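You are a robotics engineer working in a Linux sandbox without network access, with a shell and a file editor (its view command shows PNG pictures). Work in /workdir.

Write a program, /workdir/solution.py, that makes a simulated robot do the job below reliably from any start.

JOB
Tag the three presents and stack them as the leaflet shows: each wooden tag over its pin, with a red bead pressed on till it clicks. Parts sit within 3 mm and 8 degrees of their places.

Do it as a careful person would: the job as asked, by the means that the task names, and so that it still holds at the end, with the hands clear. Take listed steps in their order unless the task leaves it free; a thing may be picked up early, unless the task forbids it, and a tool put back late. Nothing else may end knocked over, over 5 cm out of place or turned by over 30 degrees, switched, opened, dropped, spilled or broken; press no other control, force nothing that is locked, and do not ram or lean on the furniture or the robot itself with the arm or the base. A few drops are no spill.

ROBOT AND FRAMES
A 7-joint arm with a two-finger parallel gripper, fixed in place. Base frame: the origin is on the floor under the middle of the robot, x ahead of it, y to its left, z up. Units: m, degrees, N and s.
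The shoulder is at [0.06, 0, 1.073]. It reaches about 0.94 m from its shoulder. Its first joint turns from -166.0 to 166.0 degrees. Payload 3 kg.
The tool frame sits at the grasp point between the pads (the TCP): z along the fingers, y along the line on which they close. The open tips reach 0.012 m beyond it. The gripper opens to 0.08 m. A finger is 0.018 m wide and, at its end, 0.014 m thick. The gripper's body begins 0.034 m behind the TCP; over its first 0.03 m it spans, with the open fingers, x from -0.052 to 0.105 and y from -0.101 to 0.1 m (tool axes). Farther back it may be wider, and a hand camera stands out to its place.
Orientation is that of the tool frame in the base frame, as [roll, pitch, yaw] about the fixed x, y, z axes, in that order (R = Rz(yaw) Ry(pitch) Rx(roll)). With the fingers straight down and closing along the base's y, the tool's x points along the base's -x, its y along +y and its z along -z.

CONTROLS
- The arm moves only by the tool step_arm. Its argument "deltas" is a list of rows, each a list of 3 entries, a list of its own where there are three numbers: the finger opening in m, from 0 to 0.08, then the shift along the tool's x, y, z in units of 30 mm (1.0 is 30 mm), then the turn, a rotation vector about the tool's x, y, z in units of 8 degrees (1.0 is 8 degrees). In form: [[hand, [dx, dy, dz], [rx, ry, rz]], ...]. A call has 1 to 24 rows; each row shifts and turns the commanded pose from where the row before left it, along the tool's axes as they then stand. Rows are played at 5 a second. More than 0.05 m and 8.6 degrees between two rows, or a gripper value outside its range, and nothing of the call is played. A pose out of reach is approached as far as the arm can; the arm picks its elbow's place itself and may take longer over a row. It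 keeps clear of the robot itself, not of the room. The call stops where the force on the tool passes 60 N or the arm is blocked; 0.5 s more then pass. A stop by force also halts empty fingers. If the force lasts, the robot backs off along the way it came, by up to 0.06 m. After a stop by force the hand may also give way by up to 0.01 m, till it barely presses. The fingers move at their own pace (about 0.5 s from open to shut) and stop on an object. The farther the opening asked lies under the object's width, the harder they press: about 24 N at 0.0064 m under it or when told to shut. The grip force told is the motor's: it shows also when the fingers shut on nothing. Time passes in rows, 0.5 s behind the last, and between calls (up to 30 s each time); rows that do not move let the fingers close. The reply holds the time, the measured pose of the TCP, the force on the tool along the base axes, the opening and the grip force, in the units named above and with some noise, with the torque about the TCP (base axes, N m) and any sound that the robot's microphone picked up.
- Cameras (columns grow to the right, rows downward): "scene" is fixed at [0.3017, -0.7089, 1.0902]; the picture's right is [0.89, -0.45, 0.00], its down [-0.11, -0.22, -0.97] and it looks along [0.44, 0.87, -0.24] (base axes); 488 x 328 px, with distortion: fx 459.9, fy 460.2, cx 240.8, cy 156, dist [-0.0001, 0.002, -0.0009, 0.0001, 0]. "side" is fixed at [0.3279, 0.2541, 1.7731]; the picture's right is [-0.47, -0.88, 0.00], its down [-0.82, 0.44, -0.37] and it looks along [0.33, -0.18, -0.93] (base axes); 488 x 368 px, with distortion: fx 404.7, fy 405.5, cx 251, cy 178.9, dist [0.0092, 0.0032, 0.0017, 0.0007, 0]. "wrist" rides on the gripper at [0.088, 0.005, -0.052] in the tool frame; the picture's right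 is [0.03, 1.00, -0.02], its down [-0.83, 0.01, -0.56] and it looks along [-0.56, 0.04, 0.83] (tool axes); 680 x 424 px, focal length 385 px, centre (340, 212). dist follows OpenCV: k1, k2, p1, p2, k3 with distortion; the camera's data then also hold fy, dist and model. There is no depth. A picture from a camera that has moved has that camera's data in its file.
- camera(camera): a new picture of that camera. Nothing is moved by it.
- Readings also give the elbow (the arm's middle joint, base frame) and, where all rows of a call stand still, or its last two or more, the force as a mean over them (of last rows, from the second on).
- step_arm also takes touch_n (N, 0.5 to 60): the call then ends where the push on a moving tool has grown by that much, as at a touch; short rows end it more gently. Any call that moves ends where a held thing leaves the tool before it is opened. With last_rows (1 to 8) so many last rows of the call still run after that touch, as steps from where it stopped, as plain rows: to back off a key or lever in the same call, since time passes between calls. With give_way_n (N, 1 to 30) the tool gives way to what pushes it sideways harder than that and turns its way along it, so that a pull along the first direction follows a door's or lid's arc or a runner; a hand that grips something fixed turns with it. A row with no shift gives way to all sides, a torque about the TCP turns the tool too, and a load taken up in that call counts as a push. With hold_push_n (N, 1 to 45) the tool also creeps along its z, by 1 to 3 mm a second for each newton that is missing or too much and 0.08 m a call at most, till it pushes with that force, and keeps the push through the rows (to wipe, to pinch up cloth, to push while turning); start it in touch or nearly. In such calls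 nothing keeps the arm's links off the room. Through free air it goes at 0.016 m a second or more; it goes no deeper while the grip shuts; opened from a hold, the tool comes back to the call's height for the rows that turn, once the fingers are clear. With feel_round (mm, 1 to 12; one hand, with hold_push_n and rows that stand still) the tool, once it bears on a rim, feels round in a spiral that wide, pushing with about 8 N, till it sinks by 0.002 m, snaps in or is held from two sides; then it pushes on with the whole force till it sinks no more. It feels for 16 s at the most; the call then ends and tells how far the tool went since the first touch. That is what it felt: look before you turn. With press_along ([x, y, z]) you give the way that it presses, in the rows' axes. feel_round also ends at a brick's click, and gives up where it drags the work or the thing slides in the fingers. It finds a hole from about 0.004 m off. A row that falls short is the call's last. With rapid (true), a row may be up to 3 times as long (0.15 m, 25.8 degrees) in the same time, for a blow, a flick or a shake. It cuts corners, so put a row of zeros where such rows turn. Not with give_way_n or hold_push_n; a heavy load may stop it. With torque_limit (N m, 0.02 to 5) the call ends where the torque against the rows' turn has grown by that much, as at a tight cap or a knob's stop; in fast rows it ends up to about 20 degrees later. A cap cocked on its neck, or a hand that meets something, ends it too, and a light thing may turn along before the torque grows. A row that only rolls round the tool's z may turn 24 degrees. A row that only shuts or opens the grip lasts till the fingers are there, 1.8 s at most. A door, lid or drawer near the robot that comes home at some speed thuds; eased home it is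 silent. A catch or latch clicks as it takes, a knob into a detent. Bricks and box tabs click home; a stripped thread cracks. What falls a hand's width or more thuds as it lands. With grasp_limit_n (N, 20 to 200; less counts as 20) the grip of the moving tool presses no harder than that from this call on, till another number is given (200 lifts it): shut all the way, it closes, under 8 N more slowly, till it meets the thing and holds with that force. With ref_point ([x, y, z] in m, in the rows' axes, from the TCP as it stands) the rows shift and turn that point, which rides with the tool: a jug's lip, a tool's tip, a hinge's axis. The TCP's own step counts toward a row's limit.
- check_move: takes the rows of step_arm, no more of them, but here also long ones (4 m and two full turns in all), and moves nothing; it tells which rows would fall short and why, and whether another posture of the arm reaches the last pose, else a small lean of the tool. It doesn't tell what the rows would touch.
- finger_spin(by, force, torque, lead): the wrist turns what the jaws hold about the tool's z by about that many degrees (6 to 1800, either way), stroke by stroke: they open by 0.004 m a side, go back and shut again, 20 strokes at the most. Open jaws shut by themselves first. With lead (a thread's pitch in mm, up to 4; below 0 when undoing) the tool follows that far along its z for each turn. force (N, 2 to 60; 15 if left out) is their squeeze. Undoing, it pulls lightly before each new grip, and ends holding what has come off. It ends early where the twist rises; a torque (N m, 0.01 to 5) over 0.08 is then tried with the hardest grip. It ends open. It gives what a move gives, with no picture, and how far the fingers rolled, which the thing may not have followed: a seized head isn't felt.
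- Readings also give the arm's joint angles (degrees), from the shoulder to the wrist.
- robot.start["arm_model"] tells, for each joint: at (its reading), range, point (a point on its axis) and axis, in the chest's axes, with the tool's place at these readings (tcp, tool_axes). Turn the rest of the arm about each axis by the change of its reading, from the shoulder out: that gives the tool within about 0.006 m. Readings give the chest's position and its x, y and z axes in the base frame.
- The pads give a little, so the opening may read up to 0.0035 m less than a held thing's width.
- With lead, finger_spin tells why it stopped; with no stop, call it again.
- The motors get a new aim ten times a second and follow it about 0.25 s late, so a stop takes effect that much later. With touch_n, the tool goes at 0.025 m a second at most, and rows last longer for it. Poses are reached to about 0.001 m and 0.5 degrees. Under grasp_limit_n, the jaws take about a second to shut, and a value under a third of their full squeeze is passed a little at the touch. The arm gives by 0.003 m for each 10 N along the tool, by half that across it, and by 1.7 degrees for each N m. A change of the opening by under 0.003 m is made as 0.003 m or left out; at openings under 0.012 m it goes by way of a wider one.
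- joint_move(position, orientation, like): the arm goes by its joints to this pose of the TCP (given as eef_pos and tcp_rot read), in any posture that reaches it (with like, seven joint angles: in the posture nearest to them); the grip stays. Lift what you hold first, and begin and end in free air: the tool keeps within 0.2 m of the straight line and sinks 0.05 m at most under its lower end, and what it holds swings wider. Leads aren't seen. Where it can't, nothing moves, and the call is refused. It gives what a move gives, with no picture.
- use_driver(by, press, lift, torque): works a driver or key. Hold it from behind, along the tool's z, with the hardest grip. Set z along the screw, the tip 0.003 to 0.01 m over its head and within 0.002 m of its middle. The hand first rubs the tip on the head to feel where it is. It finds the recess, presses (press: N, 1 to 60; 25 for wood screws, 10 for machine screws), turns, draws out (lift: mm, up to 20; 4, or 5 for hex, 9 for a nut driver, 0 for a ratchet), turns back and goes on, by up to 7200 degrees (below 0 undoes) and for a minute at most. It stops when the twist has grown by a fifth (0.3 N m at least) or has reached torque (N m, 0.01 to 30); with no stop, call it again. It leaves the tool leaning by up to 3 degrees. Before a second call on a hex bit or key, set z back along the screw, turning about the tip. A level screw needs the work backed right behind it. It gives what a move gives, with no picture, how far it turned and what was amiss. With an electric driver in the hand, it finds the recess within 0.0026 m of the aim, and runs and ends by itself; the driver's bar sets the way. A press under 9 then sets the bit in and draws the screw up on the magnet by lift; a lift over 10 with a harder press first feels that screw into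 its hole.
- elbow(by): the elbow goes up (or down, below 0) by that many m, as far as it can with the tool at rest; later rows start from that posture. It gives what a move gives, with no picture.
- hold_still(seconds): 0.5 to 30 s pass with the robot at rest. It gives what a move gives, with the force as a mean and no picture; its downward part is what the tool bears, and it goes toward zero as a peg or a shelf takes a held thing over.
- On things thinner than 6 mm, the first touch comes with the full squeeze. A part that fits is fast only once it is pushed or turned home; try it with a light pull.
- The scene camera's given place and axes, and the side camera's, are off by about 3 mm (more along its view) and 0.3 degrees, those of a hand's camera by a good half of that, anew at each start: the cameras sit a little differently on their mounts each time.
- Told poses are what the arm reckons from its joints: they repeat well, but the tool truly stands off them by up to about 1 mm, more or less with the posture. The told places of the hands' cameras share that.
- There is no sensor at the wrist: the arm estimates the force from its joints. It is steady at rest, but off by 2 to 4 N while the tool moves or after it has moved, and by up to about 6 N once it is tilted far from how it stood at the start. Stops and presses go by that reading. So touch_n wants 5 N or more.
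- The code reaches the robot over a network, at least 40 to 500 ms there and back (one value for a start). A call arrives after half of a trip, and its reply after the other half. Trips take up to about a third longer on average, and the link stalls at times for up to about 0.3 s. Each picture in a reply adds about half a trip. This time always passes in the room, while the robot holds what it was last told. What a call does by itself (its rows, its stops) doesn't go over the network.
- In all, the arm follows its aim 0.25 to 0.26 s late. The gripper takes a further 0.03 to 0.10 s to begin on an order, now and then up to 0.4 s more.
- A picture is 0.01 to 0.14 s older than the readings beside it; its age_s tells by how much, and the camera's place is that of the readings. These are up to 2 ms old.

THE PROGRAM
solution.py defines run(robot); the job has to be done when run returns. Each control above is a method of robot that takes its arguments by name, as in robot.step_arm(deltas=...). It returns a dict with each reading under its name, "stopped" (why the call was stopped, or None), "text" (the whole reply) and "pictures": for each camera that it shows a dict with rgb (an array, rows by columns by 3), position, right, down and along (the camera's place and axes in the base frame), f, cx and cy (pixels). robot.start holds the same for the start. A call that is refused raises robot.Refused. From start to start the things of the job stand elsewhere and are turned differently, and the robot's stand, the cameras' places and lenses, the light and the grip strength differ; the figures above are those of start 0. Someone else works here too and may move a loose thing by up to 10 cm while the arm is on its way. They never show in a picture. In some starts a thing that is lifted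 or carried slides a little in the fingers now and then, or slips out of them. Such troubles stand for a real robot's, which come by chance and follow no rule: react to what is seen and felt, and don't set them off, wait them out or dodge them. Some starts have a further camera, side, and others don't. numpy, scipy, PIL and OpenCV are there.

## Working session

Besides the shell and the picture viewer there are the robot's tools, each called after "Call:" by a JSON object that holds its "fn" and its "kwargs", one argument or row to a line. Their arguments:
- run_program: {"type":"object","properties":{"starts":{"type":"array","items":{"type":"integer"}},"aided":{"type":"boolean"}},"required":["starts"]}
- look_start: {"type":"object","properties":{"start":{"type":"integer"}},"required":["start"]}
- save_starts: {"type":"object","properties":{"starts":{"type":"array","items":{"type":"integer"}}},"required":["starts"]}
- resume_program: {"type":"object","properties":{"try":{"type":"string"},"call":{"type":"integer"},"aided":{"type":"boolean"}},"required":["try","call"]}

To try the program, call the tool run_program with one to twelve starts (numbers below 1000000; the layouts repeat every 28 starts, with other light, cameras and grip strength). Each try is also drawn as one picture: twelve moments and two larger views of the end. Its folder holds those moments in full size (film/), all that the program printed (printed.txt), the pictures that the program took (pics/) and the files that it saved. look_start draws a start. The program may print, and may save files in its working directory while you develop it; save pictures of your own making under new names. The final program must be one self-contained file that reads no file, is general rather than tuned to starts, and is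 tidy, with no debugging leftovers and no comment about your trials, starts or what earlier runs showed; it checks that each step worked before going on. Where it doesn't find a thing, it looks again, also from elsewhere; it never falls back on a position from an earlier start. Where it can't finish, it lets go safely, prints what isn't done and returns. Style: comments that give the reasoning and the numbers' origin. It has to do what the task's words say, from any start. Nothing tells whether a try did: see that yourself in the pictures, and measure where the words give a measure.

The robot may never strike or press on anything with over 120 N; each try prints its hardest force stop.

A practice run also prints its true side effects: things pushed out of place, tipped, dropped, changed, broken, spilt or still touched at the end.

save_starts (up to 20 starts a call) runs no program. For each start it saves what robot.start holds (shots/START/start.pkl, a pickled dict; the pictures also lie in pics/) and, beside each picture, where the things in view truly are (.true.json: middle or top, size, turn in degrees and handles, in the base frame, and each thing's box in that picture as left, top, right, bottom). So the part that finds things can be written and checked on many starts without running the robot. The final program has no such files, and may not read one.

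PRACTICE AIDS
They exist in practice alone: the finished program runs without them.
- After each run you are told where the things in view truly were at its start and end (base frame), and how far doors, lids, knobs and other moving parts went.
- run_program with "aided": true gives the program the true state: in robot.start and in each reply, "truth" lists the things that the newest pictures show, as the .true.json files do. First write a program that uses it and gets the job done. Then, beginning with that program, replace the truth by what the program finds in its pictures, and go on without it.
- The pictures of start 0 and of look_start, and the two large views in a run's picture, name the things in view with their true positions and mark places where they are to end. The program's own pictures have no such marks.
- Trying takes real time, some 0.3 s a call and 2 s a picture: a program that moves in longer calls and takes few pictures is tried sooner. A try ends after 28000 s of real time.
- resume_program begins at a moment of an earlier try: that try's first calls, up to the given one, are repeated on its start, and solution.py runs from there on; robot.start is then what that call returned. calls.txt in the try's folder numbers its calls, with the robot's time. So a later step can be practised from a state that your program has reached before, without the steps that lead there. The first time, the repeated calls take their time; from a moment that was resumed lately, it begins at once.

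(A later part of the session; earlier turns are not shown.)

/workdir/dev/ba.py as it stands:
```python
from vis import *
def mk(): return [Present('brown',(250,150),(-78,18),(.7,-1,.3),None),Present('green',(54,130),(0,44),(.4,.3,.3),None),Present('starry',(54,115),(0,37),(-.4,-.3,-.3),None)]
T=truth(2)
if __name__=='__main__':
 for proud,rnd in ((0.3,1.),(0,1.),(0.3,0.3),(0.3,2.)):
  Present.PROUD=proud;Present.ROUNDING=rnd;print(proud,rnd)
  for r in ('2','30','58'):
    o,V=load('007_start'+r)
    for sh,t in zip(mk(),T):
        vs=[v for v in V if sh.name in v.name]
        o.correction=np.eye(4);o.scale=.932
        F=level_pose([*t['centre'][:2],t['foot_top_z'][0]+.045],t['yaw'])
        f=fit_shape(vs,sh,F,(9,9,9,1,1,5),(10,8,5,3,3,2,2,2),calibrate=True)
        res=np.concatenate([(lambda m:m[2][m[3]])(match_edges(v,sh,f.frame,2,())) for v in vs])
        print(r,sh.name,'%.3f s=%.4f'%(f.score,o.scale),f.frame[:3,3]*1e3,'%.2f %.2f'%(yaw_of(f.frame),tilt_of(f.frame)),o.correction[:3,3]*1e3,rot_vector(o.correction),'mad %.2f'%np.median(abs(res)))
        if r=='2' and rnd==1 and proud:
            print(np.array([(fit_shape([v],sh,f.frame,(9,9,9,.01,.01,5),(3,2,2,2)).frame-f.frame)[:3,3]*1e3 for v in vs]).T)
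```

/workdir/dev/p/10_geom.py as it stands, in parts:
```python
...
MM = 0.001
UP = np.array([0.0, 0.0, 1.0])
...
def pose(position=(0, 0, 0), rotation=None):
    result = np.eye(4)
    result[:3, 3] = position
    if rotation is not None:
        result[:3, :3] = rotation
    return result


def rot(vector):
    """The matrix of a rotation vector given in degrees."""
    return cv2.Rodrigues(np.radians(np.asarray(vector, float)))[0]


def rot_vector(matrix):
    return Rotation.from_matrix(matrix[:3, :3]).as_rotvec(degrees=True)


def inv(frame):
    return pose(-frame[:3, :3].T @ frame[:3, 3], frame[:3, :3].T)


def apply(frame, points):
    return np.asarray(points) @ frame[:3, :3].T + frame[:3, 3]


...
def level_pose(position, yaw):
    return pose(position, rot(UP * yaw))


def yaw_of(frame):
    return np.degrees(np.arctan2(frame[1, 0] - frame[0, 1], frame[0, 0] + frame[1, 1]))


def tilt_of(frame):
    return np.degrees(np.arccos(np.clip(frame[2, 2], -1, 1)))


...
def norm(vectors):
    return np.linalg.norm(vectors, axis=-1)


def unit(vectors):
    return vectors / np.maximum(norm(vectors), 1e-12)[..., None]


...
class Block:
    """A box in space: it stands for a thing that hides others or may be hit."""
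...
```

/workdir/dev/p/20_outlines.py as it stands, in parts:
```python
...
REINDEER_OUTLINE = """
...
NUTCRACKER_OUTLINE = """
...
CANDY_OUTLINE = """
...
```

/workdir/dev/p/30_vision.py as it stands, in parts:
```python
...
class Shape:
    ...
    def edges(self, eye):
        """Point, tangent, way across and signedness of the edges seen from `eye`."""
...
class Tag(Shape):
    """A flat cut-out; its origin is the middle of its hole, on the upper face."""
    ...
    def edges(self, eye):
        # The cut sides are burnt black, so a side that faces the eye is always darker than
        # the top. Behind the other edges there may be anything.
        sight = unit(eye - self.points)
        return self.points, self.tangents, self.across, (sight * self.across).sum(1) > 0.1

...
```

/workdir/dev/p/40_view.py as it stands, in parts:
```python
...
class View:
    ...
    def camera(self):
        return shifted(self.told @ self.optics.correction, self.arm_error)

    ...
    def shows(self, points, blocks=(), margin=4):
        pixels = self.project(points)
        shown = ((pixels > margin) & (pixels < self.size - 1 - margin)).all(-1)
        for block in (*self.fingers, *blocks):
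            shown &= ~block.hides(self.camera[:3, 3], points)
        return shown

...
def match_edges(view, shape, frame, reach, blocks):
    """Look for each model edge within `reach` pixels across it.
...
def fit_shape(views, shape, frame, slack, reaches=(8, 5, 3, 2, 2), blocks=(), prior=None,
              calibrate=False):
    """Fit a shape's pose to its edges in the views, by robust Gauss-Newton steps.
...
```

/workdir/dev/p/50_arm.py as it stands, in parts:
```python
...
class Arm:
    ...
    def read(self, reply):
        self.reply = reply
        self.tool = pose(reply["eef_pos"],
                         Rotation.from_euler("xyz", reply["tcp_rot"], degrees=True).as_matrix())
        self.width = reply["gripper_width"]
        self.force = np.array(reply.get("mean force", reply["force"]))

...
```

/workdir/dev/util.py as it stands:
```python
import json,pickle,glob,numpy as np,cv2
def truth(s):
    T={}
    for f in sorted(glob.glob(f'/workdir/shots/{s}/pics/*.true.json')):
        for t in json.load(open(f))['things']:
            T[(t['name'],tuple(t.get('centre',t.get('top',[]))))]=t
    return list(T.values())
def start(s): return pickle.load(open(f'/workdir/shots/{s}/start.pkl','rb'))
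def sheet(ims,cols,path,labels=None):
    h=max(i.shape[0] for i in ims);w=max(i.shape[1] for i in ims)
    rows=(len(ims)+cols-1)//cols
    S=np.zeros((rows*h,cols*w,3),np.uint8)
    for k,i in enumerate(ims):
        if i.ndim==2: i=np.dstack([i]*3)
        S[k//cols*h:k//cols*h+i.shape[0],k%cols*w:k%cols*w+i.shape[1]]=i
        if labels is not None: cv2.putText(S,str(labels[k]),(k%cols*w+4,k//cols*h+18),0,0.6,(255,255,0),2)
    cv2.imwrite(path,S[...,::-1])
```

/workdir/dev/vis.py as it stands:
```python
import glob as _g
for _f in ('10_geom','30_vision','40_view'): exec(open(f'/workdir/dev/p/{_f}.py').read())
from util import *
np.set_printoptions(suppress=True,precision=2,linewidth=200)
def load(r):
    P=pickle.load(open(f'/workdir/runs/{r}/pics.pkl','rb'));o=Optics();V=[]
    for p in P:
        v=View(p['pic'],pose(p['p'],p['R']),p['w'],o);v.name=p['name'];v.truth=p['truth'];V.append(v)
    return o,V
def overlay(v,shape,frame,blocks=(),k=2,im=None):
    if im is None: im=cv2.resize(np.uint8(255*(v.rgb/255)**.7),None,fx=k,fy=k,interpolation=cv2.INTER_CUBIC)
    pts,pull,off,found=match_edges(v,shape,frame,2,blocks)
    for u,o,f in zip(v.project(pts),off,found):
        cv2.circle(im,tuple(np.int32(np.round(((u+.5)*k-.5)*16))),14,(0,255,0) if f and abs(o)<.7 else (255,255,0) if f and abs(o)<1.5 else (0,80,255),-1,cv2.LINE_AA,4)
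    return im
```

```bash
cd /workdir; sed -e 's/ q \[[^]]*\]//' -e "s/('slim green present', \[0.629, 0.106, 0.815\], -17..0, 0, \[0.788, 0.841\]), //" -e "s/('red bead', \[0.644, -0.218, 0.753\], 16.0, 0, \[0.746, 0.761\]), //" runs/009_start0/printed.txt | grep -v ' pic ' | grep -v '^  z' | cut -c1-200 | sed -n '/#167/,/#178/p'; ls runs/009_start0; sed -n 120,124p runs/009_start0/calls.txt | cut -c1-300
cd dev; cat > t1.py <<'E'
from ba import *
o,V=load('009_start0');print([(i,v.name) for i,v in enumerate(V)])
sh=mk()[0]
for n in (8,20):
  o.correction=np.eye(4);o.scale=.936
  for v in V: v.arm_error=np.zeros(3)
  f=fit_shape(V[:5],sh,level_pose([.661,.105,.788],-175),(9,9,9,1,1,5),(10,8,5,3,3)+(2,)*(n-5),calibrate=True)
  print(f.score,o.scale,f.frame[:3,3]*1e3,o.correction[:3,3]*1e3,rot_vector(o.correction),[v.arm_error*1e3 for v in V[:5]])
sheet([overlay(v,sh,f.frame,k=1.4) for v in V[:4]],2,'../v/a.png')
E
python t1.py
```

```text
   #167 221.2 step_ n=3  [704.3  94.8 818.6] F [2.25, 0.61, 1.69] w 15.6 24.4  
   #168 222.5 step_ n=3  [704.8  94.5 817.3] F [3.14, 0.56, 2.74] w 15.6 23.7  
  truth [('slim green present', [0.63, 0.106, 0.815], -174.0, 0, [0.788, 0.841]), ('red bead', [0.705, 0.094, 0.806], -41.0, 1, [0.798, 0.813]), ('red bead', [0.634, 0.065, 0.842], -156.0, 0, [0.835, 
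   #170 224.1 step_ n=3  [705.3  94.6 815.9] F [3.85, 1.05, 3.34] w 15.6 24.2  
   #171 225.4 step_ n=3  [704.4  94.4 813.8] F [3.97, 1.45, 2.88] w 15.6 23.8  
   #172 226.7 step_ n=3  [704.3  94.6 812.3] F [1.99, 0.85, 1.58] w 15.6 24.0  
  truth [('slim green present', [0.628, 0.105, 0.815], -174.0, 0, [0.788, 0.841]), ('red bead', [0.705, 0.094, 0.801], -41.0, 3, [0.793, 0.809]), ('red bead', [0.633, 0.065, 0.842], -156.0, 0, [0.835,
   #174 228.3 step_ n=3  [704.6  94.3 811.7] F [1.76, 0.77, 2.95] w 15.6 23.5  
   #175 229.5 step_ n=3  [704.9  94.4 811.6] F [1.55, 0.73, 5.52] w 15.6 23.8  
   #176 230.9 step_ n=3  [705.   94.6 811.5] F [1.95, 0.15, 8.92] w 15.6 23.9  
  truth [('slim green present', [0.628, 0.105, 0.815], -174.0, 0, [0.788, 0.841]), ('red bead', [0.705, 0.094, 0.8], -41.0, 1, [0.792, 0.808]), ('red bead', [0.633, 0.065, 0.842], -156.0, 0, [0.835, 0
   #178 232.6 step_ n=3  [705.4  94.3 811.6] F [-1.37, 0.12, 11.69] w 15.6 23.7  
calls.txt
film
film.png
pics
pics.pkl
printed.txt
solution.py
120 164.0 s camera
121 165.4 s step_arm
122 167.5 s step_arm
123 169.6 s step_arm
124 169.7 s camera
[(0, '2'), (1, '4'), (2, '6'), (3, '8'), (4, '10'), (5, '13'), (6, '15'), (7, '21'), (8, '23'), (9, '25'), (10, '28'), (11, '31'), (12, '34'), (13, '41'), (14, '44'), (15, '47'), (16, '50'), (17, '53'), (18, '59'), (19, '61'), (20, '63'), (21, '65'), (22, '67'), (23, '70'), (24, '73'), (25, '76'), (26, '79'), (27, '85'), (28, '87'), (29, '89'), (30, '91'), (31, '93'), (32, '96'), (33, '98'), (34, '104'), (35, '106'), (36, '110'), (37, '116'), (38, '120'), (39, '124'), (40, '128'), (41, '132'), (42, '136'), (43, '138'), (44, '141'), (45, '143'), (46, '146'), (47, '148'), (48, '154'), (49, '156'), (50, '160'), (51, '165'), (52, '169'), (53, '173'), (54, '177'), (55, '181'),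 (56, '185'), (57, '187'), (58, '190'), (59, '192')]
0.981204316045945 0.9150511240897178 [660.93 105.03 791.81] [0.1  1.84 3.24] [ 0.13 -0.13 -0.08] [array([-0.12,  0.09, -0.01]), array([ 0.06, -0.12, -0.02]), array([-0.11,  0.01,  0.08]), array([ 0.06,  0.03, -0.23]), array([ 0.11, -0.01,  0.17])]
0.9829387186629527 0.911498611747122 [660.95 105.02 792.32] [0.03 2.   3.54] [ 0.11 -0.1  -0.09] [array([-0.14,  0.09,  0.03]), array([ 0.1 , -0.11, -0.07]), array([-0.17,  0.01,  0.06]), array([ 0.07,  0.02, -0.25]), array([ 0.13, -0.01,  0.22])]
```

View /workdir/v/a.png

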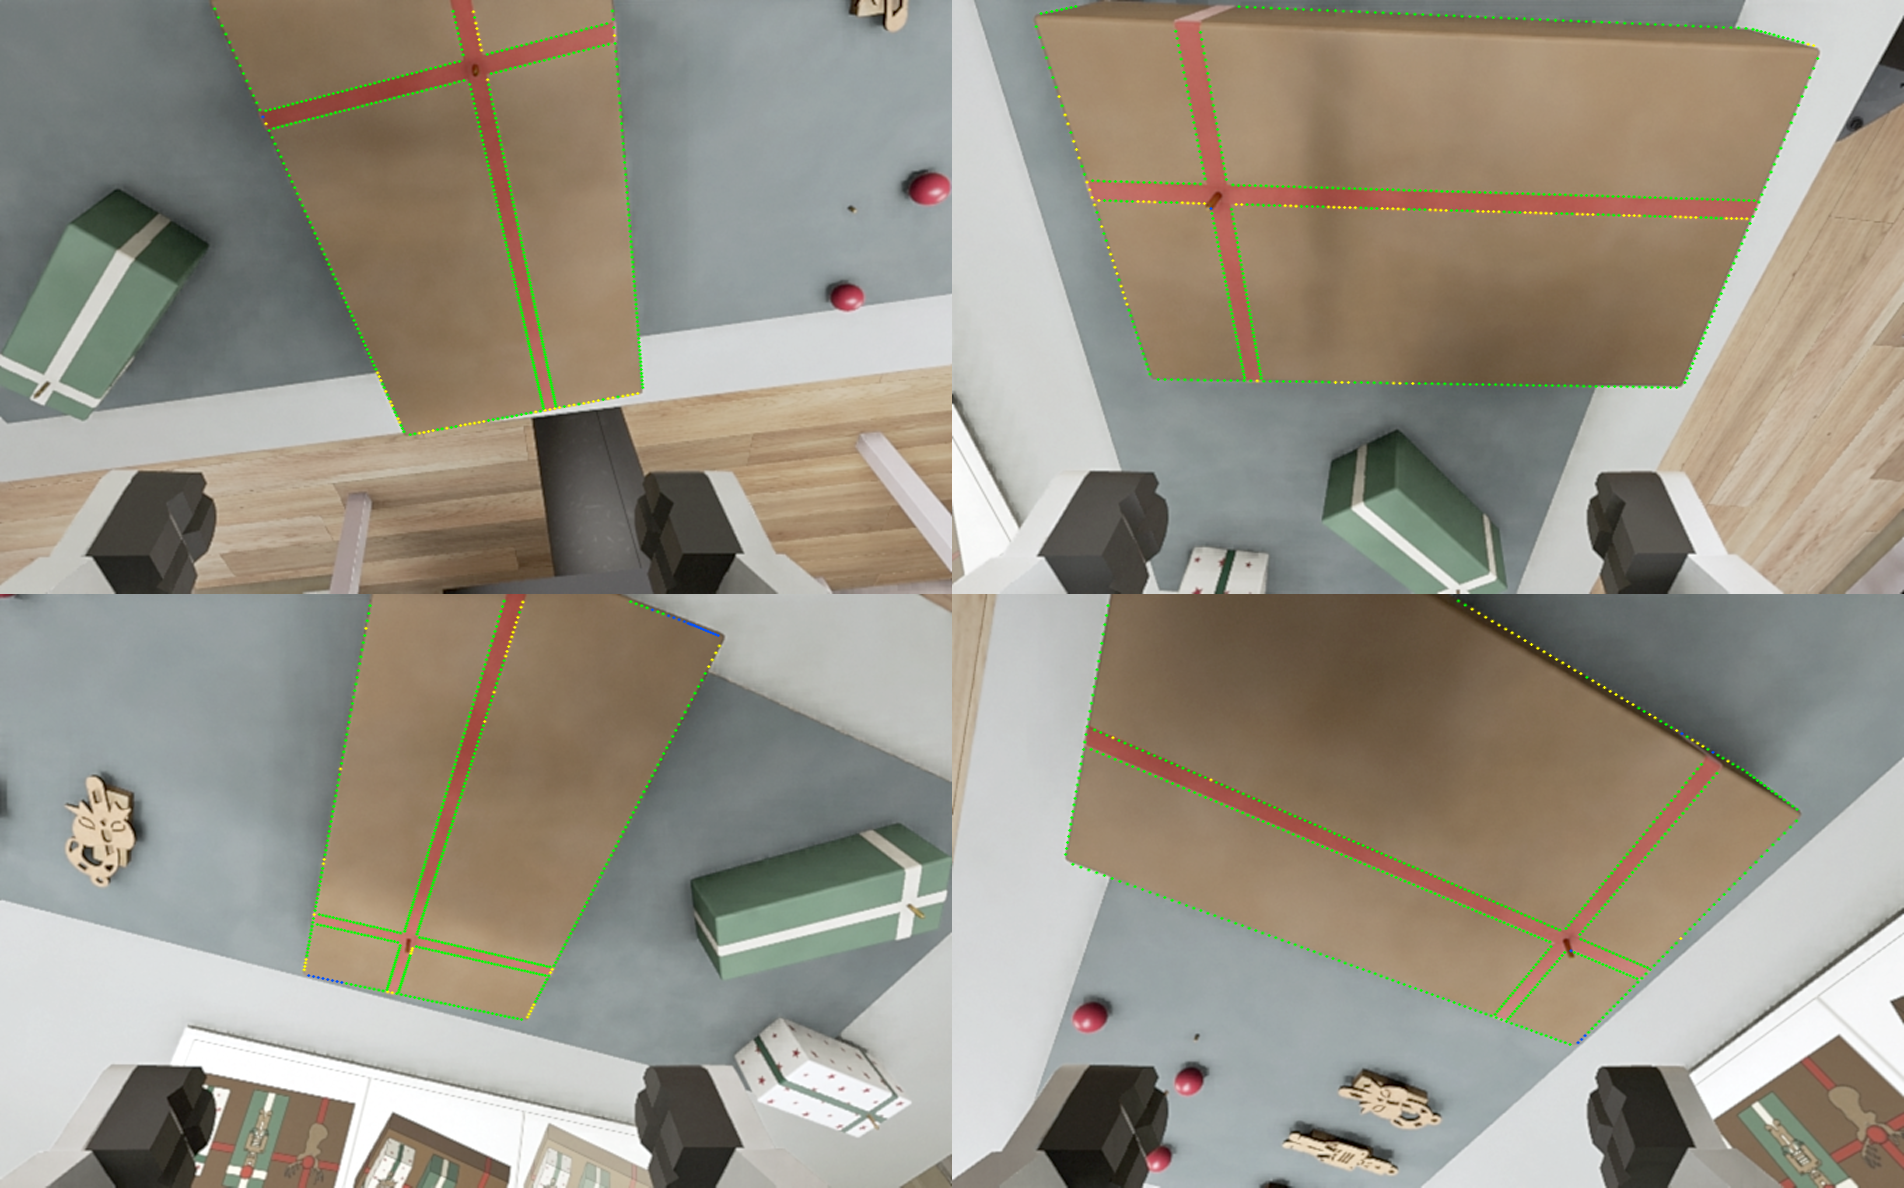

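```bash
cd /workdir/dev; cat ../runs/009_start0/pics/$(ls ../runs/009_start0/pics | grep wrist.json | sed -n 2p); echo; cat > t2.py <<'E'
from ba import *
from scipy.optimize import least_squares
def gba(items,o,free,its=6):
    # items: list of (shape,frame,views)
    allv=list({id(v):v for _,_,vs in items for v in vs}.values());f0=allv[0].f;c0=allv[0].centre.copy()
    frames=[f for _,f,_ in items];x=np.zeros(12+6*len(items)+3*len(allv));s0=o.scale
    sig=np.r_[.05,.003,.003,.004,.3,.3,.3,[.03 if 'f' in free else 1e-7],[5 if 'c' in free else 1e-7]*2,[.05 if 'k' in free else 1e-7],[.02 if 'a' in free else 1e-7],[.01,.01,.01,.01,.01,5]*len(items),[.0002]*3*len(allv)]
    def setx(x):
        o.scale=s0+x[0];o.correction=pose(x[1:4],rot(x[4:7]))
        for v,e in zip(allv,x[12+6*len(items):].reshape(-1,3)):
            v.arm_error=e
            def project(p,v=v):
                l=apply(inv(v.camera),p);u=l[...,:2]/np.maximum(l[...,2:],1e-4);u=u*(1+x[10]*np.minimum((u**2).sum(-1,keepdims=True),1.5))
                return f0*(1+x[7])*u*(1,1+x[11])+c0+x[8:10]
            v.project=project
        return [pose(f[:3,3]+d[:3],rot(d[3:])@f[:3,:3]) for f,d in zip(frames,x[12:12+6*len(items)].reshape(-1,6))]
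    for reach in (10,8,5,3,2,2)[:its]:
        F=setx(x);M=[]
        for i,(sh,_,vs) in enumerate(items):
            for v in vs:
                p,pull,off,fd=match_edges(v,sh,F[i],reach,());p,pull,off=p[fd],pull[fd],off[fd];n=unit((pull@v.camera[:3,:3])[:,:2])
                M.append((i,v,apply(inv(F[i]),p)/o.scale,n,(v.project(p)*n).sum(1)+off))
        def res(y):
            F=setx(y*sig);r=np.concatenate([(v.project(apply(F[i],p*o.scale))*n).sum(1)-d for i,v,p,n,d in M]);w=.3*reach
            return np.r_[np.sign(r)*w*np.sqrt(np.log1p((r/w)**2)),y]
        R=least_squares(res,x/sig,method='lm',max_nfev=400);x=R.x*sig
    F=setx(x)
    print(free,'s %.4f'%o.scale,x[1:4]*1e3,x[4:7],'f%%%.2f'%(x[7]*100),x[8:10],'k %.4f a %.4f'%tuple(x[10:12]),'mad %.3f'%np.median(abs(R.fun)),[round(f[2,3]*1e3,1) for f in F],'arm',np.abs(x[12+6*len(items):]).max()*1e3)
if __name__=='__main__':
  for free in ('','f','fc','fck','fcka'):
    o,V=load('009_start0');o.scale=.936
    gba([(mk()[0],level_pose([.661,.105,.788],-175),V[:5])],o,free)
  for r in ('2','30','58'):
   for free in ('','f','fcka'):
    o,V=load('007_start'+r);o.scale=.932;t=T[0]
    gba([(mk()[0],level_pose([*t['centre'][:2],t['foot_top_z'][0]+.042],t['yaw']),[v for v in V if 'brown' in v.name][:6])],o,free)
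E
python t2.py; python -c "
from util import *
print([(s,truth(s)[0]['size'],truth(s)[0]['foot_top_z']) for s in (0,28,2,30,1,29)])"
```

```text
{"position": [0.7782, 0.0927, 1.0079], "right": [-0.1474, -0.9887, 0.0263], "down": [-0.8175, 0.1368, 0.5595], "along": [-0.5567, 0.061, -0.8284], "f": 384.6, "cx": 340.0, "cy": 212.0, "age_s": 0.026}
 s 0.9250 [0.2  1.28 2.04] [ 0.08 -0.16 -0.04] f%0.00 [ 0. -0.] k 0.0000 a 0.0000 mad 0.258 [np.float64(790.8)] arm 0.20801667482123593
f s 0.9243 [0.22 0.87 1.49] [ 0.01 -0.17 -0.03] f%0.49 [ 0. -0.] k 0.0000 a 0.0000 mad 0.257 [np.float64(790.5)] arm 0.20805693944491155
fc s 0.9141 [0.26 1.31 2.03] [-0.32 -0.19 -0.03] f%1.05 [-0.11  3.11] k 0.0000 a 0.0000 mad 0.254 [np.float64(790.8)] arm 0.24106235263148001
fck s 0.9138 [0.26 1.25 1.96] [-0.31 -0.19 -0.02] f%1.11 [-0.1   3.01] k 0.0017 a 0.0000 mad 0.252 [np.float64(790.7)] arm 0.23362648243143475
fcka s 0.9205 [0.29 0.87 1.56] [-0.08 -0.2  -0.04] f%0.46 [-0.11  0.22] k 0.0015 a 0.0026 mad 0.254 [np.float64(791.1)] arm 0.22470546462423874
 s 0.9350 [-1.43  0.13  0.58] [-0.09  0.03  0.04] f%0.00 [0. 0.] k -0.0000 a 0.0000 mad 0.236 [np.float64(799.3)] arm 0.1828861437240825
f s 0.9310 [-1.43  0.02  0.43] [-0.13  0.03  0.04] f%0.45 [ 0. -0.] k -0.0000 a 0.0000 mad 0.237 [np.float64(799.4)] arm 0.18414799309096802
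fcka s 0.9268 [-1.89 -0.42  0.42] [-0.15  0.01  0.05] f%0.20 [-0.68 -1.84] k -0.0070 a 0.0047 mad 0.239 [np.float64(801.5)] arm 0.19333105959749777
 s 0.9281 [-1.99 -0.73 -0.07] [-0.2   0.02  0.05] f%0.00 [ 0. -0.] k -0.0000 a 0.0000 mad 0.242 [np.float64(801.1)] arm 0.4600102842855715
f s 0.9260 [-1.99 -0.8  -0.18] [-0.21  0.02  0.05] f%0.27 [ 0. -0.] k -0.0000 a 0.0000 mad 0.241 [np.float64(801.2)] arm 0.471775866651712
fcka s 0.9231 [-2.42 -1.36 -0.08] [-0.2  -0.05  0.02] f%-0.36 [-1.13 -2.94] k -0.0107 a 0.0066 mad 0.227 [np.float64(804.0)] arm 0.4865245222456531
 s 0.9335 [ 0.23 -0.43 -0.22] [-0.07 -0.08 -0.06] f%-0.00 [ 0. -0.] k 0.0000 a 0.0000 mad 0.230 [np.float64(803.0)] arm 0.33589843684841225
f s 0.9352 [ 0.23 -0.41 -0.17] [-0.06 -0.08 -0.06] f%-0.19 [ 0. -0.] k -0.0000 a 0.0000 mad 0.229 [np.float64(803.0)] arm 0.3318739800005944
fcka s 0.9327 [ 0.12 -0.67 -0.23] [-0.08 -0.08 -0.06] f%-0.33 [-0.2  -1.52] k -0.0043 a 0.0036 mad 0.224 [np.float64(804.4)] arm 0.3314611211288271
[(0, [0.234, 0.14, 0.054], [0.746, 0.799]), (28, [0.234, 0.14, 0.054], [0.746, 0.799]), (2, [0.233, 0.14, 0.054], [0.757, 0.81]), (30, [0.233, 0.14, 0.054], [0.757, 0.81]), (1, [0.242, 0.145, 0.056], [0.75, 0.806]), (29, [0.242, 0.145, 0.056], [0.75, 0.806])]
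```

```bash
cd /workdir/dev; cat > t3.py <<'E'
from ba import *
o,V=load('009_start0')
def crop(i,x0=215,y0=150,w=200,h=274,k=2): return cv2.resize(np.uint8(255*(V[i].rgb[y0:y0+h,x0:x0+w]/255)**.7),None,fx=k,fy=k,interpolation=cv2.INTER_CUBIC)
I=[18,19,20,21,22,37,39,44,51,58]
sheet([crop(i) for i in I],5,'../v/a.png',I)
I=[10,11,12,17,27,31,36,50,59]
sheet([V[i].rgb for i in I],3,'../v/b.png',I)
E
python t3.py
```

```text
(no output)
```

View /workdir/v/a.png

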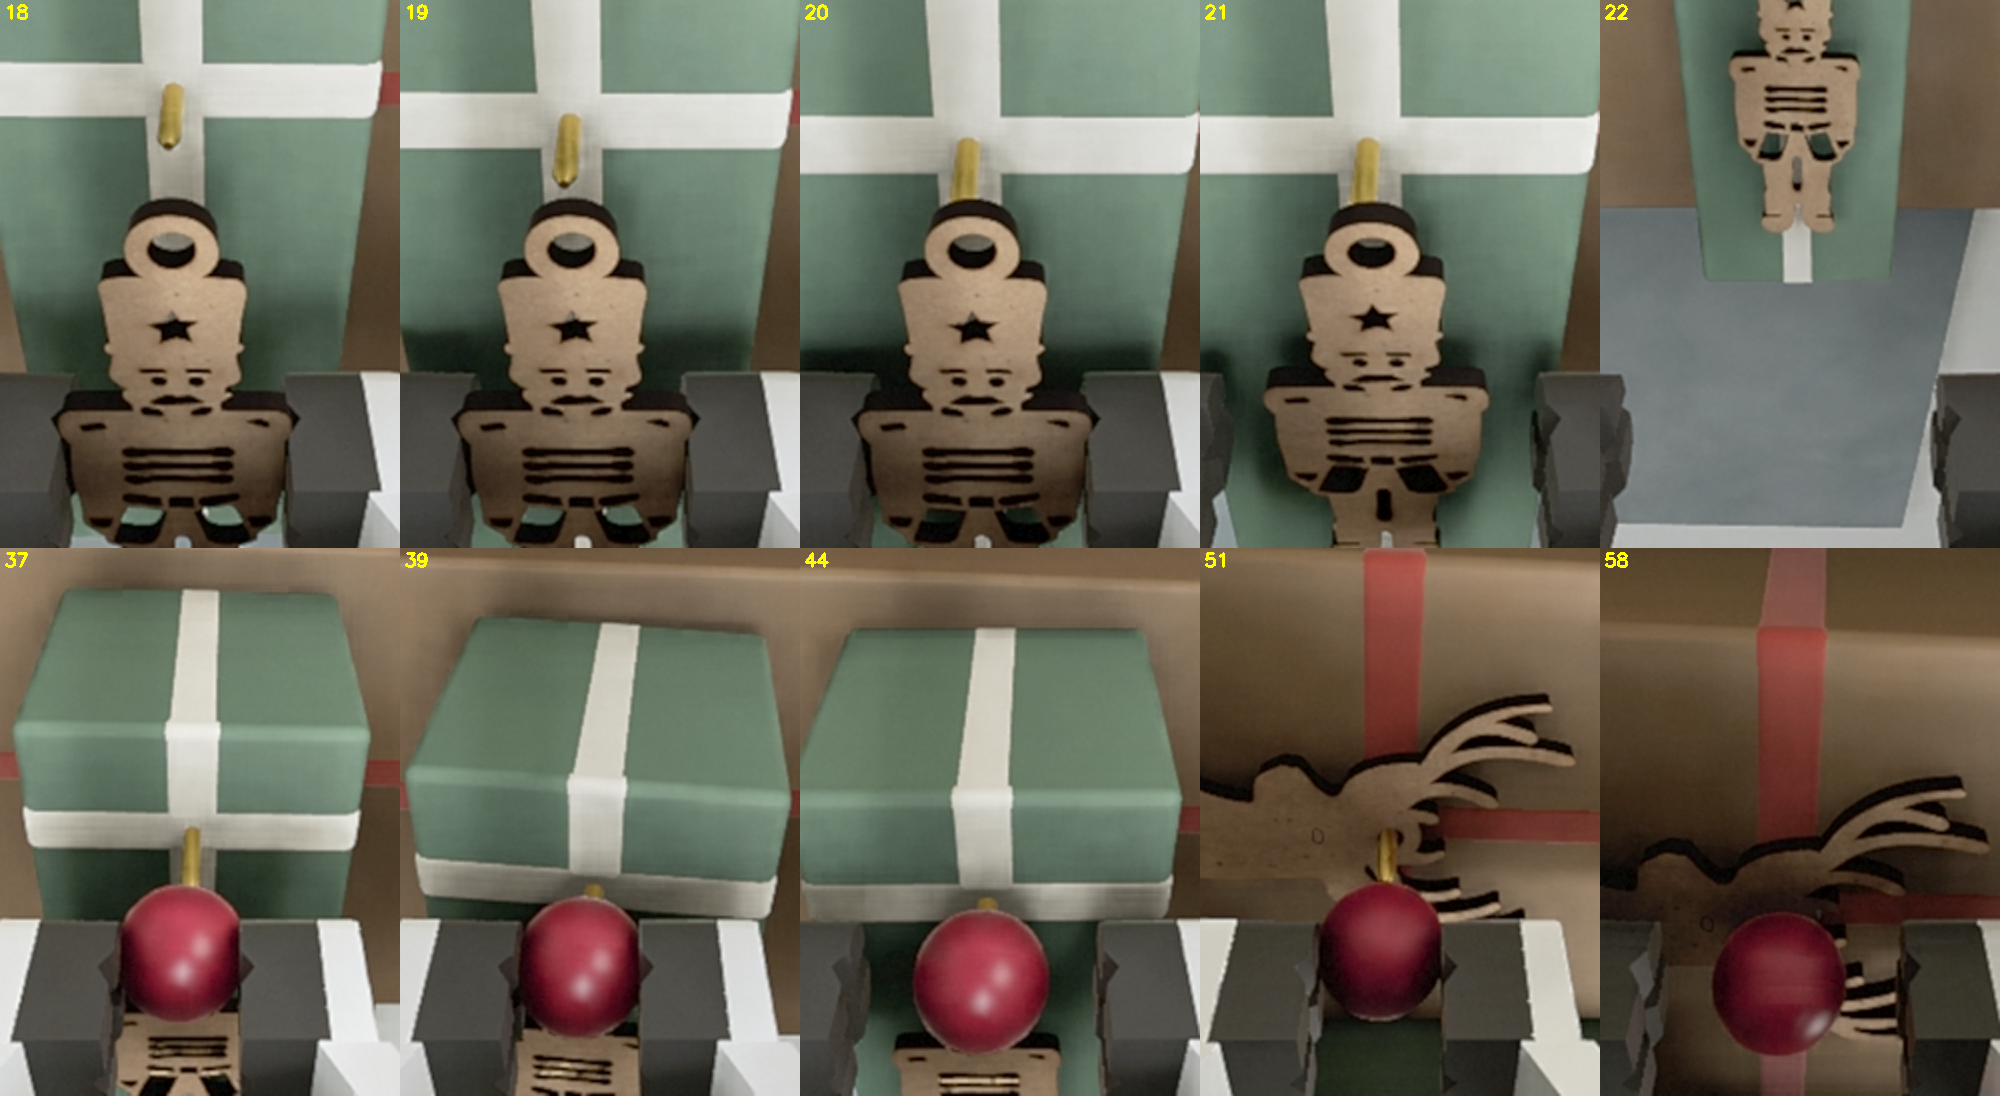

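View /workdir/v/b.png

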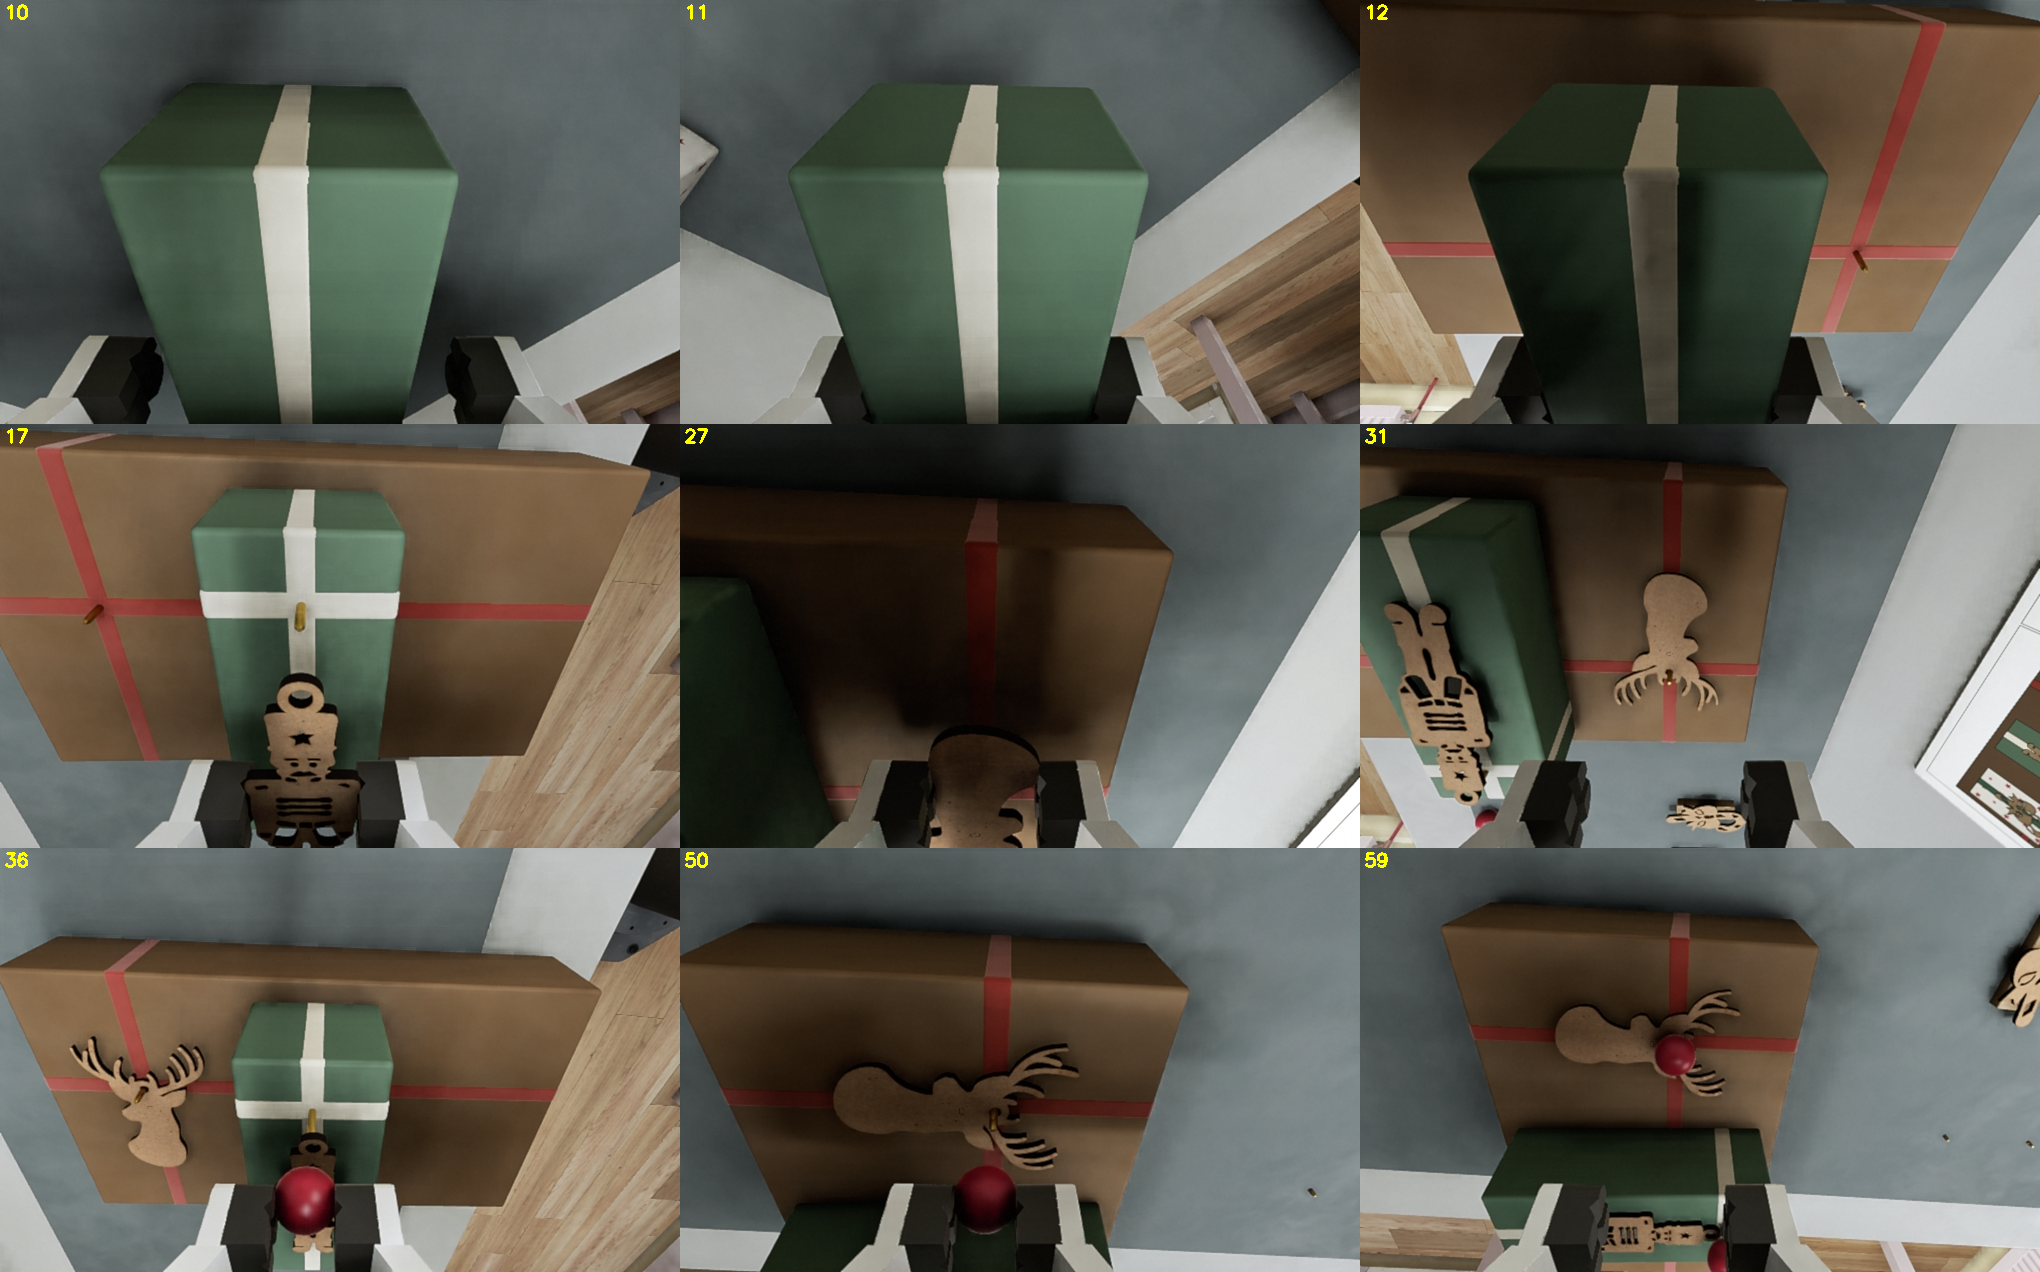

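```bash
cd /workdir/dev; cat > t4.py <<'E'
from ba import *
from scipy.optimize import least_squares
# joint linear analysis: shape parameters shared over runs
def analyse(runs):
    data=[]
    for r in runs:
        o,V=load('007_start'+r);o.scale=.932;SH=mk()
        F=[level_pose([*t['centre'][:2],t['foot_top_z'][0]+.042],t['yaw']) for t in V[0].truth or T[:3]][:3]
        for k in (0,1,2):
            F[k]=fit_shape([v for v in V if SH[k].name in v.name],SH[k],F[k],(9,9,9,.01,.01,5),(10,8,5,3,3,2,2),calibrate=k==0).frame
        data.append((o,V,SH,F))
    return data
if __name__=='__main__':
  D=analyse(('2','30','58'));print([v.name for v in D[0][1]])
  for o,V,SH,F in D:
    for it in range(4):
        A=[];b=[];cat=[];n=25+3*len(V)+21
        for k,(sh,f) in enumerate(zip(SH,F)):
            bl=[Block(F[j],SH[j].low*o.scale-.002,SH[j].high*o.scale+.002) for j in range(3) if j!=k]
            for i,v in enumerate(V):
                if v.shows(apply(f,sh.points*o.scale),bl).sum()<150: continue
                p,pull,off,fd=match_edges(v,sh,f,2,bl)
                if len(p)<60 or fd.mean()<.7: continue
                e=sh.edges(apply(inv(f),v.camera[:3,3])/o.scale);m=v.shows(apply(f,e[0]*o.scale),bl);ac=e[2][m]@f[:3,:3].T;sg=e[3][m];loc=e[0][m]
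                R=np.zeros((len(p),n));arm=p-f[:3,3];ax=v.camera[:3,:3];eye=v.camera[:3,3]
                R[:,7+6*k:13+6*k]=np.c_[pull,np.radians(np.cross(arm,pull))]
                R[:,:7]=np.c_[(pull*arm).sum(1)/o.scale,-pull@ax,-np.radians(np.cross(p-eye,pull))@ax];R[:,25+3*i:28+3*i]=-pull
                c=n-21+7*k;pa=(pull*ac).sum(1)*MM;top=sg&(abs(loc[:,2])<.001);bot=~sg&(loc[:,2]<-.041)&(abs(e[1][m][:,2])<.5)
                fn=np.cross(e[1][m],e[2][m]);fn*=np.sign((fn*(loc+UP*.02)).sum(1))[:,None];fn=fn@f[:3,:3].T
                facing=((eye-p)*ac).sum(1)>0
                R[:,c]=top*pa/2;R[:,c+1]=(sg&~top)*pa/2;R[:,c+2]=sg*~facing*(pull*fn).sum(1)*MM;R[:,c+3]=sg*facing*(pull*fn).sum(1)*MM
                R[:,c+4]=(~sg&~bot)*norm(pull)*MM;R[:,c+5]=bot*norm(pull)*MM;R[:,c+6]=sg*1.
                A.append(R[fd]);b.append(off[fd])
        A=np.vstack(A);b=np.concatenate(b);sp=np.r_[.05,.003,.003,.003,.3,.3,.3,[1,1,1,.001,.001,5]*3,[.0001]*3*len(V),[1]*21];x=np.zeros(n)
        g0=np.zeros(n);g0[25:25+3*len(V)]=-np.ravel([v.arm_error for v in V]);g0[1:4]=-o.correction[:3,3]
        for _ in range(3):
            w=1/(1+((b-A@x)/.6)**2);x=np.linalg.solve(A.T@(A*w[:,None])+np.diag(sp**-2),A.T@(b*w)+g0/sp**2)
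        o.scale+=x[0];o.correction=o.correction@pose(x[1:4],rot(x[4:7]))
        for k in range(3): d=x[7+6*k:13+6*k];F[k]=pose(F[k][:3,3]+d[:3],rot(d[3:])@F[k][:3,:3])
        for i,v in enumerate(V): v.arm_error=v.arm_error+x[25+3*i:28+3*i]
    print('s %.4f'%o.scale,o.correction[:3,3]*1e3,rot_vector(o.correction),[round(f[2,3]*1e3,1) for f in F],'mad %.3f %.3f'%(np.median(abs(b)),np.median(abs(b-A@x))),len(b),np.std([v.arm_error for v in V],0)*1e3)
    print('widthtop widthside proudfar proudnear outline bottom pxbias');print(x[-21:].reshape(3,7))
  pickle.dump([(o.scale,o.correction,F) for o,V,SH,F in D],open('cal007.pkl','wb'))
E
python t4.py; grep -h "truly" ../runs/007*/printed.txt | head -2
```

```text
['big brown present', 'big brown present', 'big brown present', 'big brown present', 'big brown present', 'big brown present', 'big brown present', 'big brown present', 'big brown present', 'big brown present', 'big brown present pin', 'big brown present pin', 'big brown present pin', 'slim green present', 'slim green present', 'slim green present', 'slim green present', 'slim green present', 'slim green present', 'slim green present', 'slim green present', 'slim green present', 'slim green present', 'slim green present pin', 'slim green present pin', 'slim green present pin', 'starry present', 'starry present', 'starry present', 'starry present', 'starry present', 'starry present', 'starry present', 'starry present', 'starry present', 'starry present', 'starry present pin', 'starry present pin', 'starry present pin', 'reindeer tag', 'reindeer tag', 'reindeer tag', 'reindeer tag', 'reindeer tag', 'reindeer tag', 'reindeer tag', 'reindeer tag', 'reindeer tag', 'reindeer tag', 'nutcracker tag', 'nutcracker tag', 'nutcracker tag', 'nutcracker tag', 'nutcracker tag',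 'nutcracker tag', 'nutcracker tag', 'nutcracker tag', 'nutcracker tag', 'nutcracker tag', 'candy cane tag', 'candy cane tag', 'candy cane tag', 'candy cane tag', 'candy cane tag', 'candy cane tag', 'candy cane tag', 'candy cane tag', 'candy cane tag', 'candy cane tag', 'red bead', 'red bead', 'red bead', 'red bead', 'red bead', 'red bead', 'red bead', 'red bead', 'red bead', 'red bead']
s 0.9338 [-1.26 -0.13  2.09] [-0.04 -0.02  0.03] [np.float64(798.4), np.float64(798.4), np.float64(798.7)] mad 0.266 0.173 21130 [0.09 0.07 0.09]
widthtop widthside proudfar proudnear outline bottom pxbias
[[ 0.33 -0.14 -0.11  0.32 -0.1   0.08  0.14]
 [-0.04 -0.33  0.03  0.05 -0.11  0.06  0.09]
 [-0.07 -0.11 -0.1  -0.08 -0.14 -0.06 -0.05]]
s 0.9333 [-1.96 -0.92  0.85] [-0.01  0.04 -0.02] [np.float64(798.8), np.float64(798.5), np.float64(798.6)] mad 0.271 0.199 21040 [0.1  0.08 0.09]
widthtop widthside proudfar proudnear outline bottom pxbias
[[ 0.19 -0.17 -0.21  0.37 -0.2   0.06  0.24]
 [-0.05 -0.31  0.03  0.05 -0.08  0.08  0.05]
 [-0.06 -0.1  -0.08 -0.03 -0.13 -0.07  0.02]]
s 0.9332 [ 0.42 -2.49  3.41] [ 0.01 -0.1  -0.09] [np.float64(798.9), np.float64(798.8), np.float64(798.8)] mad 0.266 0.184 19457 [0.07 0.07 0.05]
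widthtop widthside proudfar proudnear outline bottom pxbias
[[ 0.28 -0.22 -0.21  0.26 -0.16  0.07  0.19]
 [-0.03 -0.26 -0.    0.01 -0.07  0.06  0.09]
 [-0.03 -0.09 -0.02 -0.02 -0.06 -0.04 -0.11]]
```

```bash
cd /workdir/dev; cat > t5.py <<'E'
from ba import *
exec(open('p/20_outlines.py').read())
TAGS=[Tag('reindeer',REINDEER_OUTLINE),Tag('nutcracker',NUTCRACKER_OUTLINE),Tag('candy',CANDY_OUTLINE)]
C=pickle.load(open('cal007.pkl','rb'));ims=[]
for r,(s,c,_) in zip(('2','30','58'),C):
    o,V=load('007_start'+r);o.scale=s;o.correction=c
    for sh,t in zip(TAGS,T[3:6]):
        vs=[v for v in V if sh.name in v.name]
        F=level_pose(t['centre'],t['yaw'])@pose(-(sh.low+sh.high)/2*s)
        f=fit_shape(vs,sh,F,(3,3,3,1,1,3),(4,3,2,2,2,2))
        print(r,sh.name,F[:3,3]*1e3,f.frame[:3,3]*1e3,'%.1f %.1f %.2f'%(yaw_of(f.frame),tilt_of(f.frame),f.score))
        E=[(fit_shape([v],sh,f.frame,(3,3,3,1,1,3),(2,2,2,2))) for v in vs]
        print(np.array([[*(e.frame-f.frame)[:3,3]*1e3,e.score,norm(v.camera[:3,3]-F[:3,3])] for e,v in zip(E,vs)]).T[2:])
        if r=='2':
            for v in sorted(vs,key=lambda v:norm(v.camera[:3,3]-F[:3,3]))[:2]:
                u=np.int32(v.project(apply(f.frame,(sh.low+sh.high)/2*s))*4);im=overlay(v,sh,f.frame,k=4);im=np.pad(im,((500,500),(500,500),(0,0)));ims.append(im[u[1]+150:u[1]+850,u[0]+50:u[0]+950])
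sheet(ims,2,'../v/a.png')
E
python t5.py
```

```text
2 reindeer [644.02 450.93 767.45] [644.02 451.23 766.98] -28.0 0.2 0.99
[[-0.14 -0.21 -0.13 -0.19 -0.14 -0.17  0.22  0.06 -0.14  0.04]
 [ 0.99  0.99  0.98  0.99  1.    0.99  0.98  0.99  0.99  0.99]
 [ 0.15  0.15  0.16  0.15  0.15  0.14  0.15  0.15  0.15  0.15]]
2 nutcracker [558.67 412.87 767.45] [559.12 412.94 766.8 ] -173.4 0.2 0.98
[[-0.15  0.04  0.31 -0.13  0.    0.06  0.27  0.19  0.    0.21]
 [ 0.98  0.98  0.98  0.96  0.98  0.99  0.99  0.98  0.98  0.98]
 [ 0.17  0.15  0.13  0.14  0.15  0.17  0.16  0.15  0.15  0.15]]
2 candy [484.23 439.1  767.45] [484.27 439.05 766.79] 178.7 0.1 0.96
[[-0.01  0.08 -0.07  0.1   0.22  0.    0.28  0.13  0.16  0.02]
 [ 0.97  0.95  0.98  0.95  0.96  0.97  0.96  0.95  0.95  0.96]
 [ 0.16  0.15  0.13  0.14  0.16  0.16  0.16  0.15  0.15  0.15]]
30 reindeer [644.02 450.92 767.45] [644.15 450.79 767.03] -28.0 0.2 0.99
[[ 0.06 -0.26 -0.05 -0.09 -0.63 -0.26 -0.19 -0.2  -0.13 -0.02]
 [ 1.    0.99  0.98  0.99  0.99  0.99  0.98  0.99  0.99  1.  ]
 [ 0.15  0.15  0.16  0.15  0.15  0.15  0.15  0.15  0.15  0.15]]
30 nutcracker [558.67 412.89 767.45] [559.21 412.62 766.73] -173.4 0.1 0.99
[[ 0.09  0.19  0.21 -0.13 -0.21  0.15  0.11  0.21  0.35  0.28]
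 [ 0.99  0.99  0.99  0.97  0.99  0.99  0.99  0.99  0.98  0.99]
 [ 0.17  0.15  0.13  0.14  0.16  0.17  0.16  0.15  0.15  0.15]]
30 candy [484.23 439.12 767.45] [484.32 438.89 766.9 ] 178.7 0.2 0.97
[[-0.15  0.09  0.04  0.07 -0.23 -0.22  0.02  0.12  0.11  0.11]
 [ 0.98  0.96  0.98  0.96  0.95  0.98  0.96  0.97  0.98  0.97]
 [ 0.16  0.15  0.13  0.14  0.16  0.17  0.16  0.15  0.15  0.15]]
58 reindeer [644.02 450.92 767.45] [643.93 450.69 766.97] -28.0 0.1 0.99
[[-0.04 -0.2   0.07 -0.2  -0.13 -0.16 -0.14  0.02 -0.01 -0.02]
 [ 0.99  1.    0.99  0.99  1.    1.    0.99  0.99  0.99  1.  ]
 [ 0.14  0.15  0.16  0.15  0.14  0.14  0.14  0.15  0.15  0.15]]
58 nutcracker [558.66 412.9  767.45] [559.05 412.58 766.86] -173.4 0.1 0.99
[[0.11 0.19 0.38 0.26 0.11 0.11 0.09 0.21 0.3  0.25]
 [0.98 0.99 0.99 0.99 1.   0.99 0.99 0.99 0.98 0.99]
 [0.17 0.15 0.13 0.13 0.15 0.17 0.16 0.15 0.15 0.15]]
58 candy [484.23 439.12 767.45] [484.07 438.83 767.04] 178.7 0.0 0.96
[[ 0.18  0.08  0.05  0.05  0.04 -0.12 -0.15  0.3   0.3  -0.  ]
 [ 0.97  0.96  0.97  0.96  0.95  0.97  0.97  0.95  0.97  0.96]
 [ 0.16  0.14  0.13  0.14  0.16  0.17  0.16  0.15  0.15  0.15]]
```

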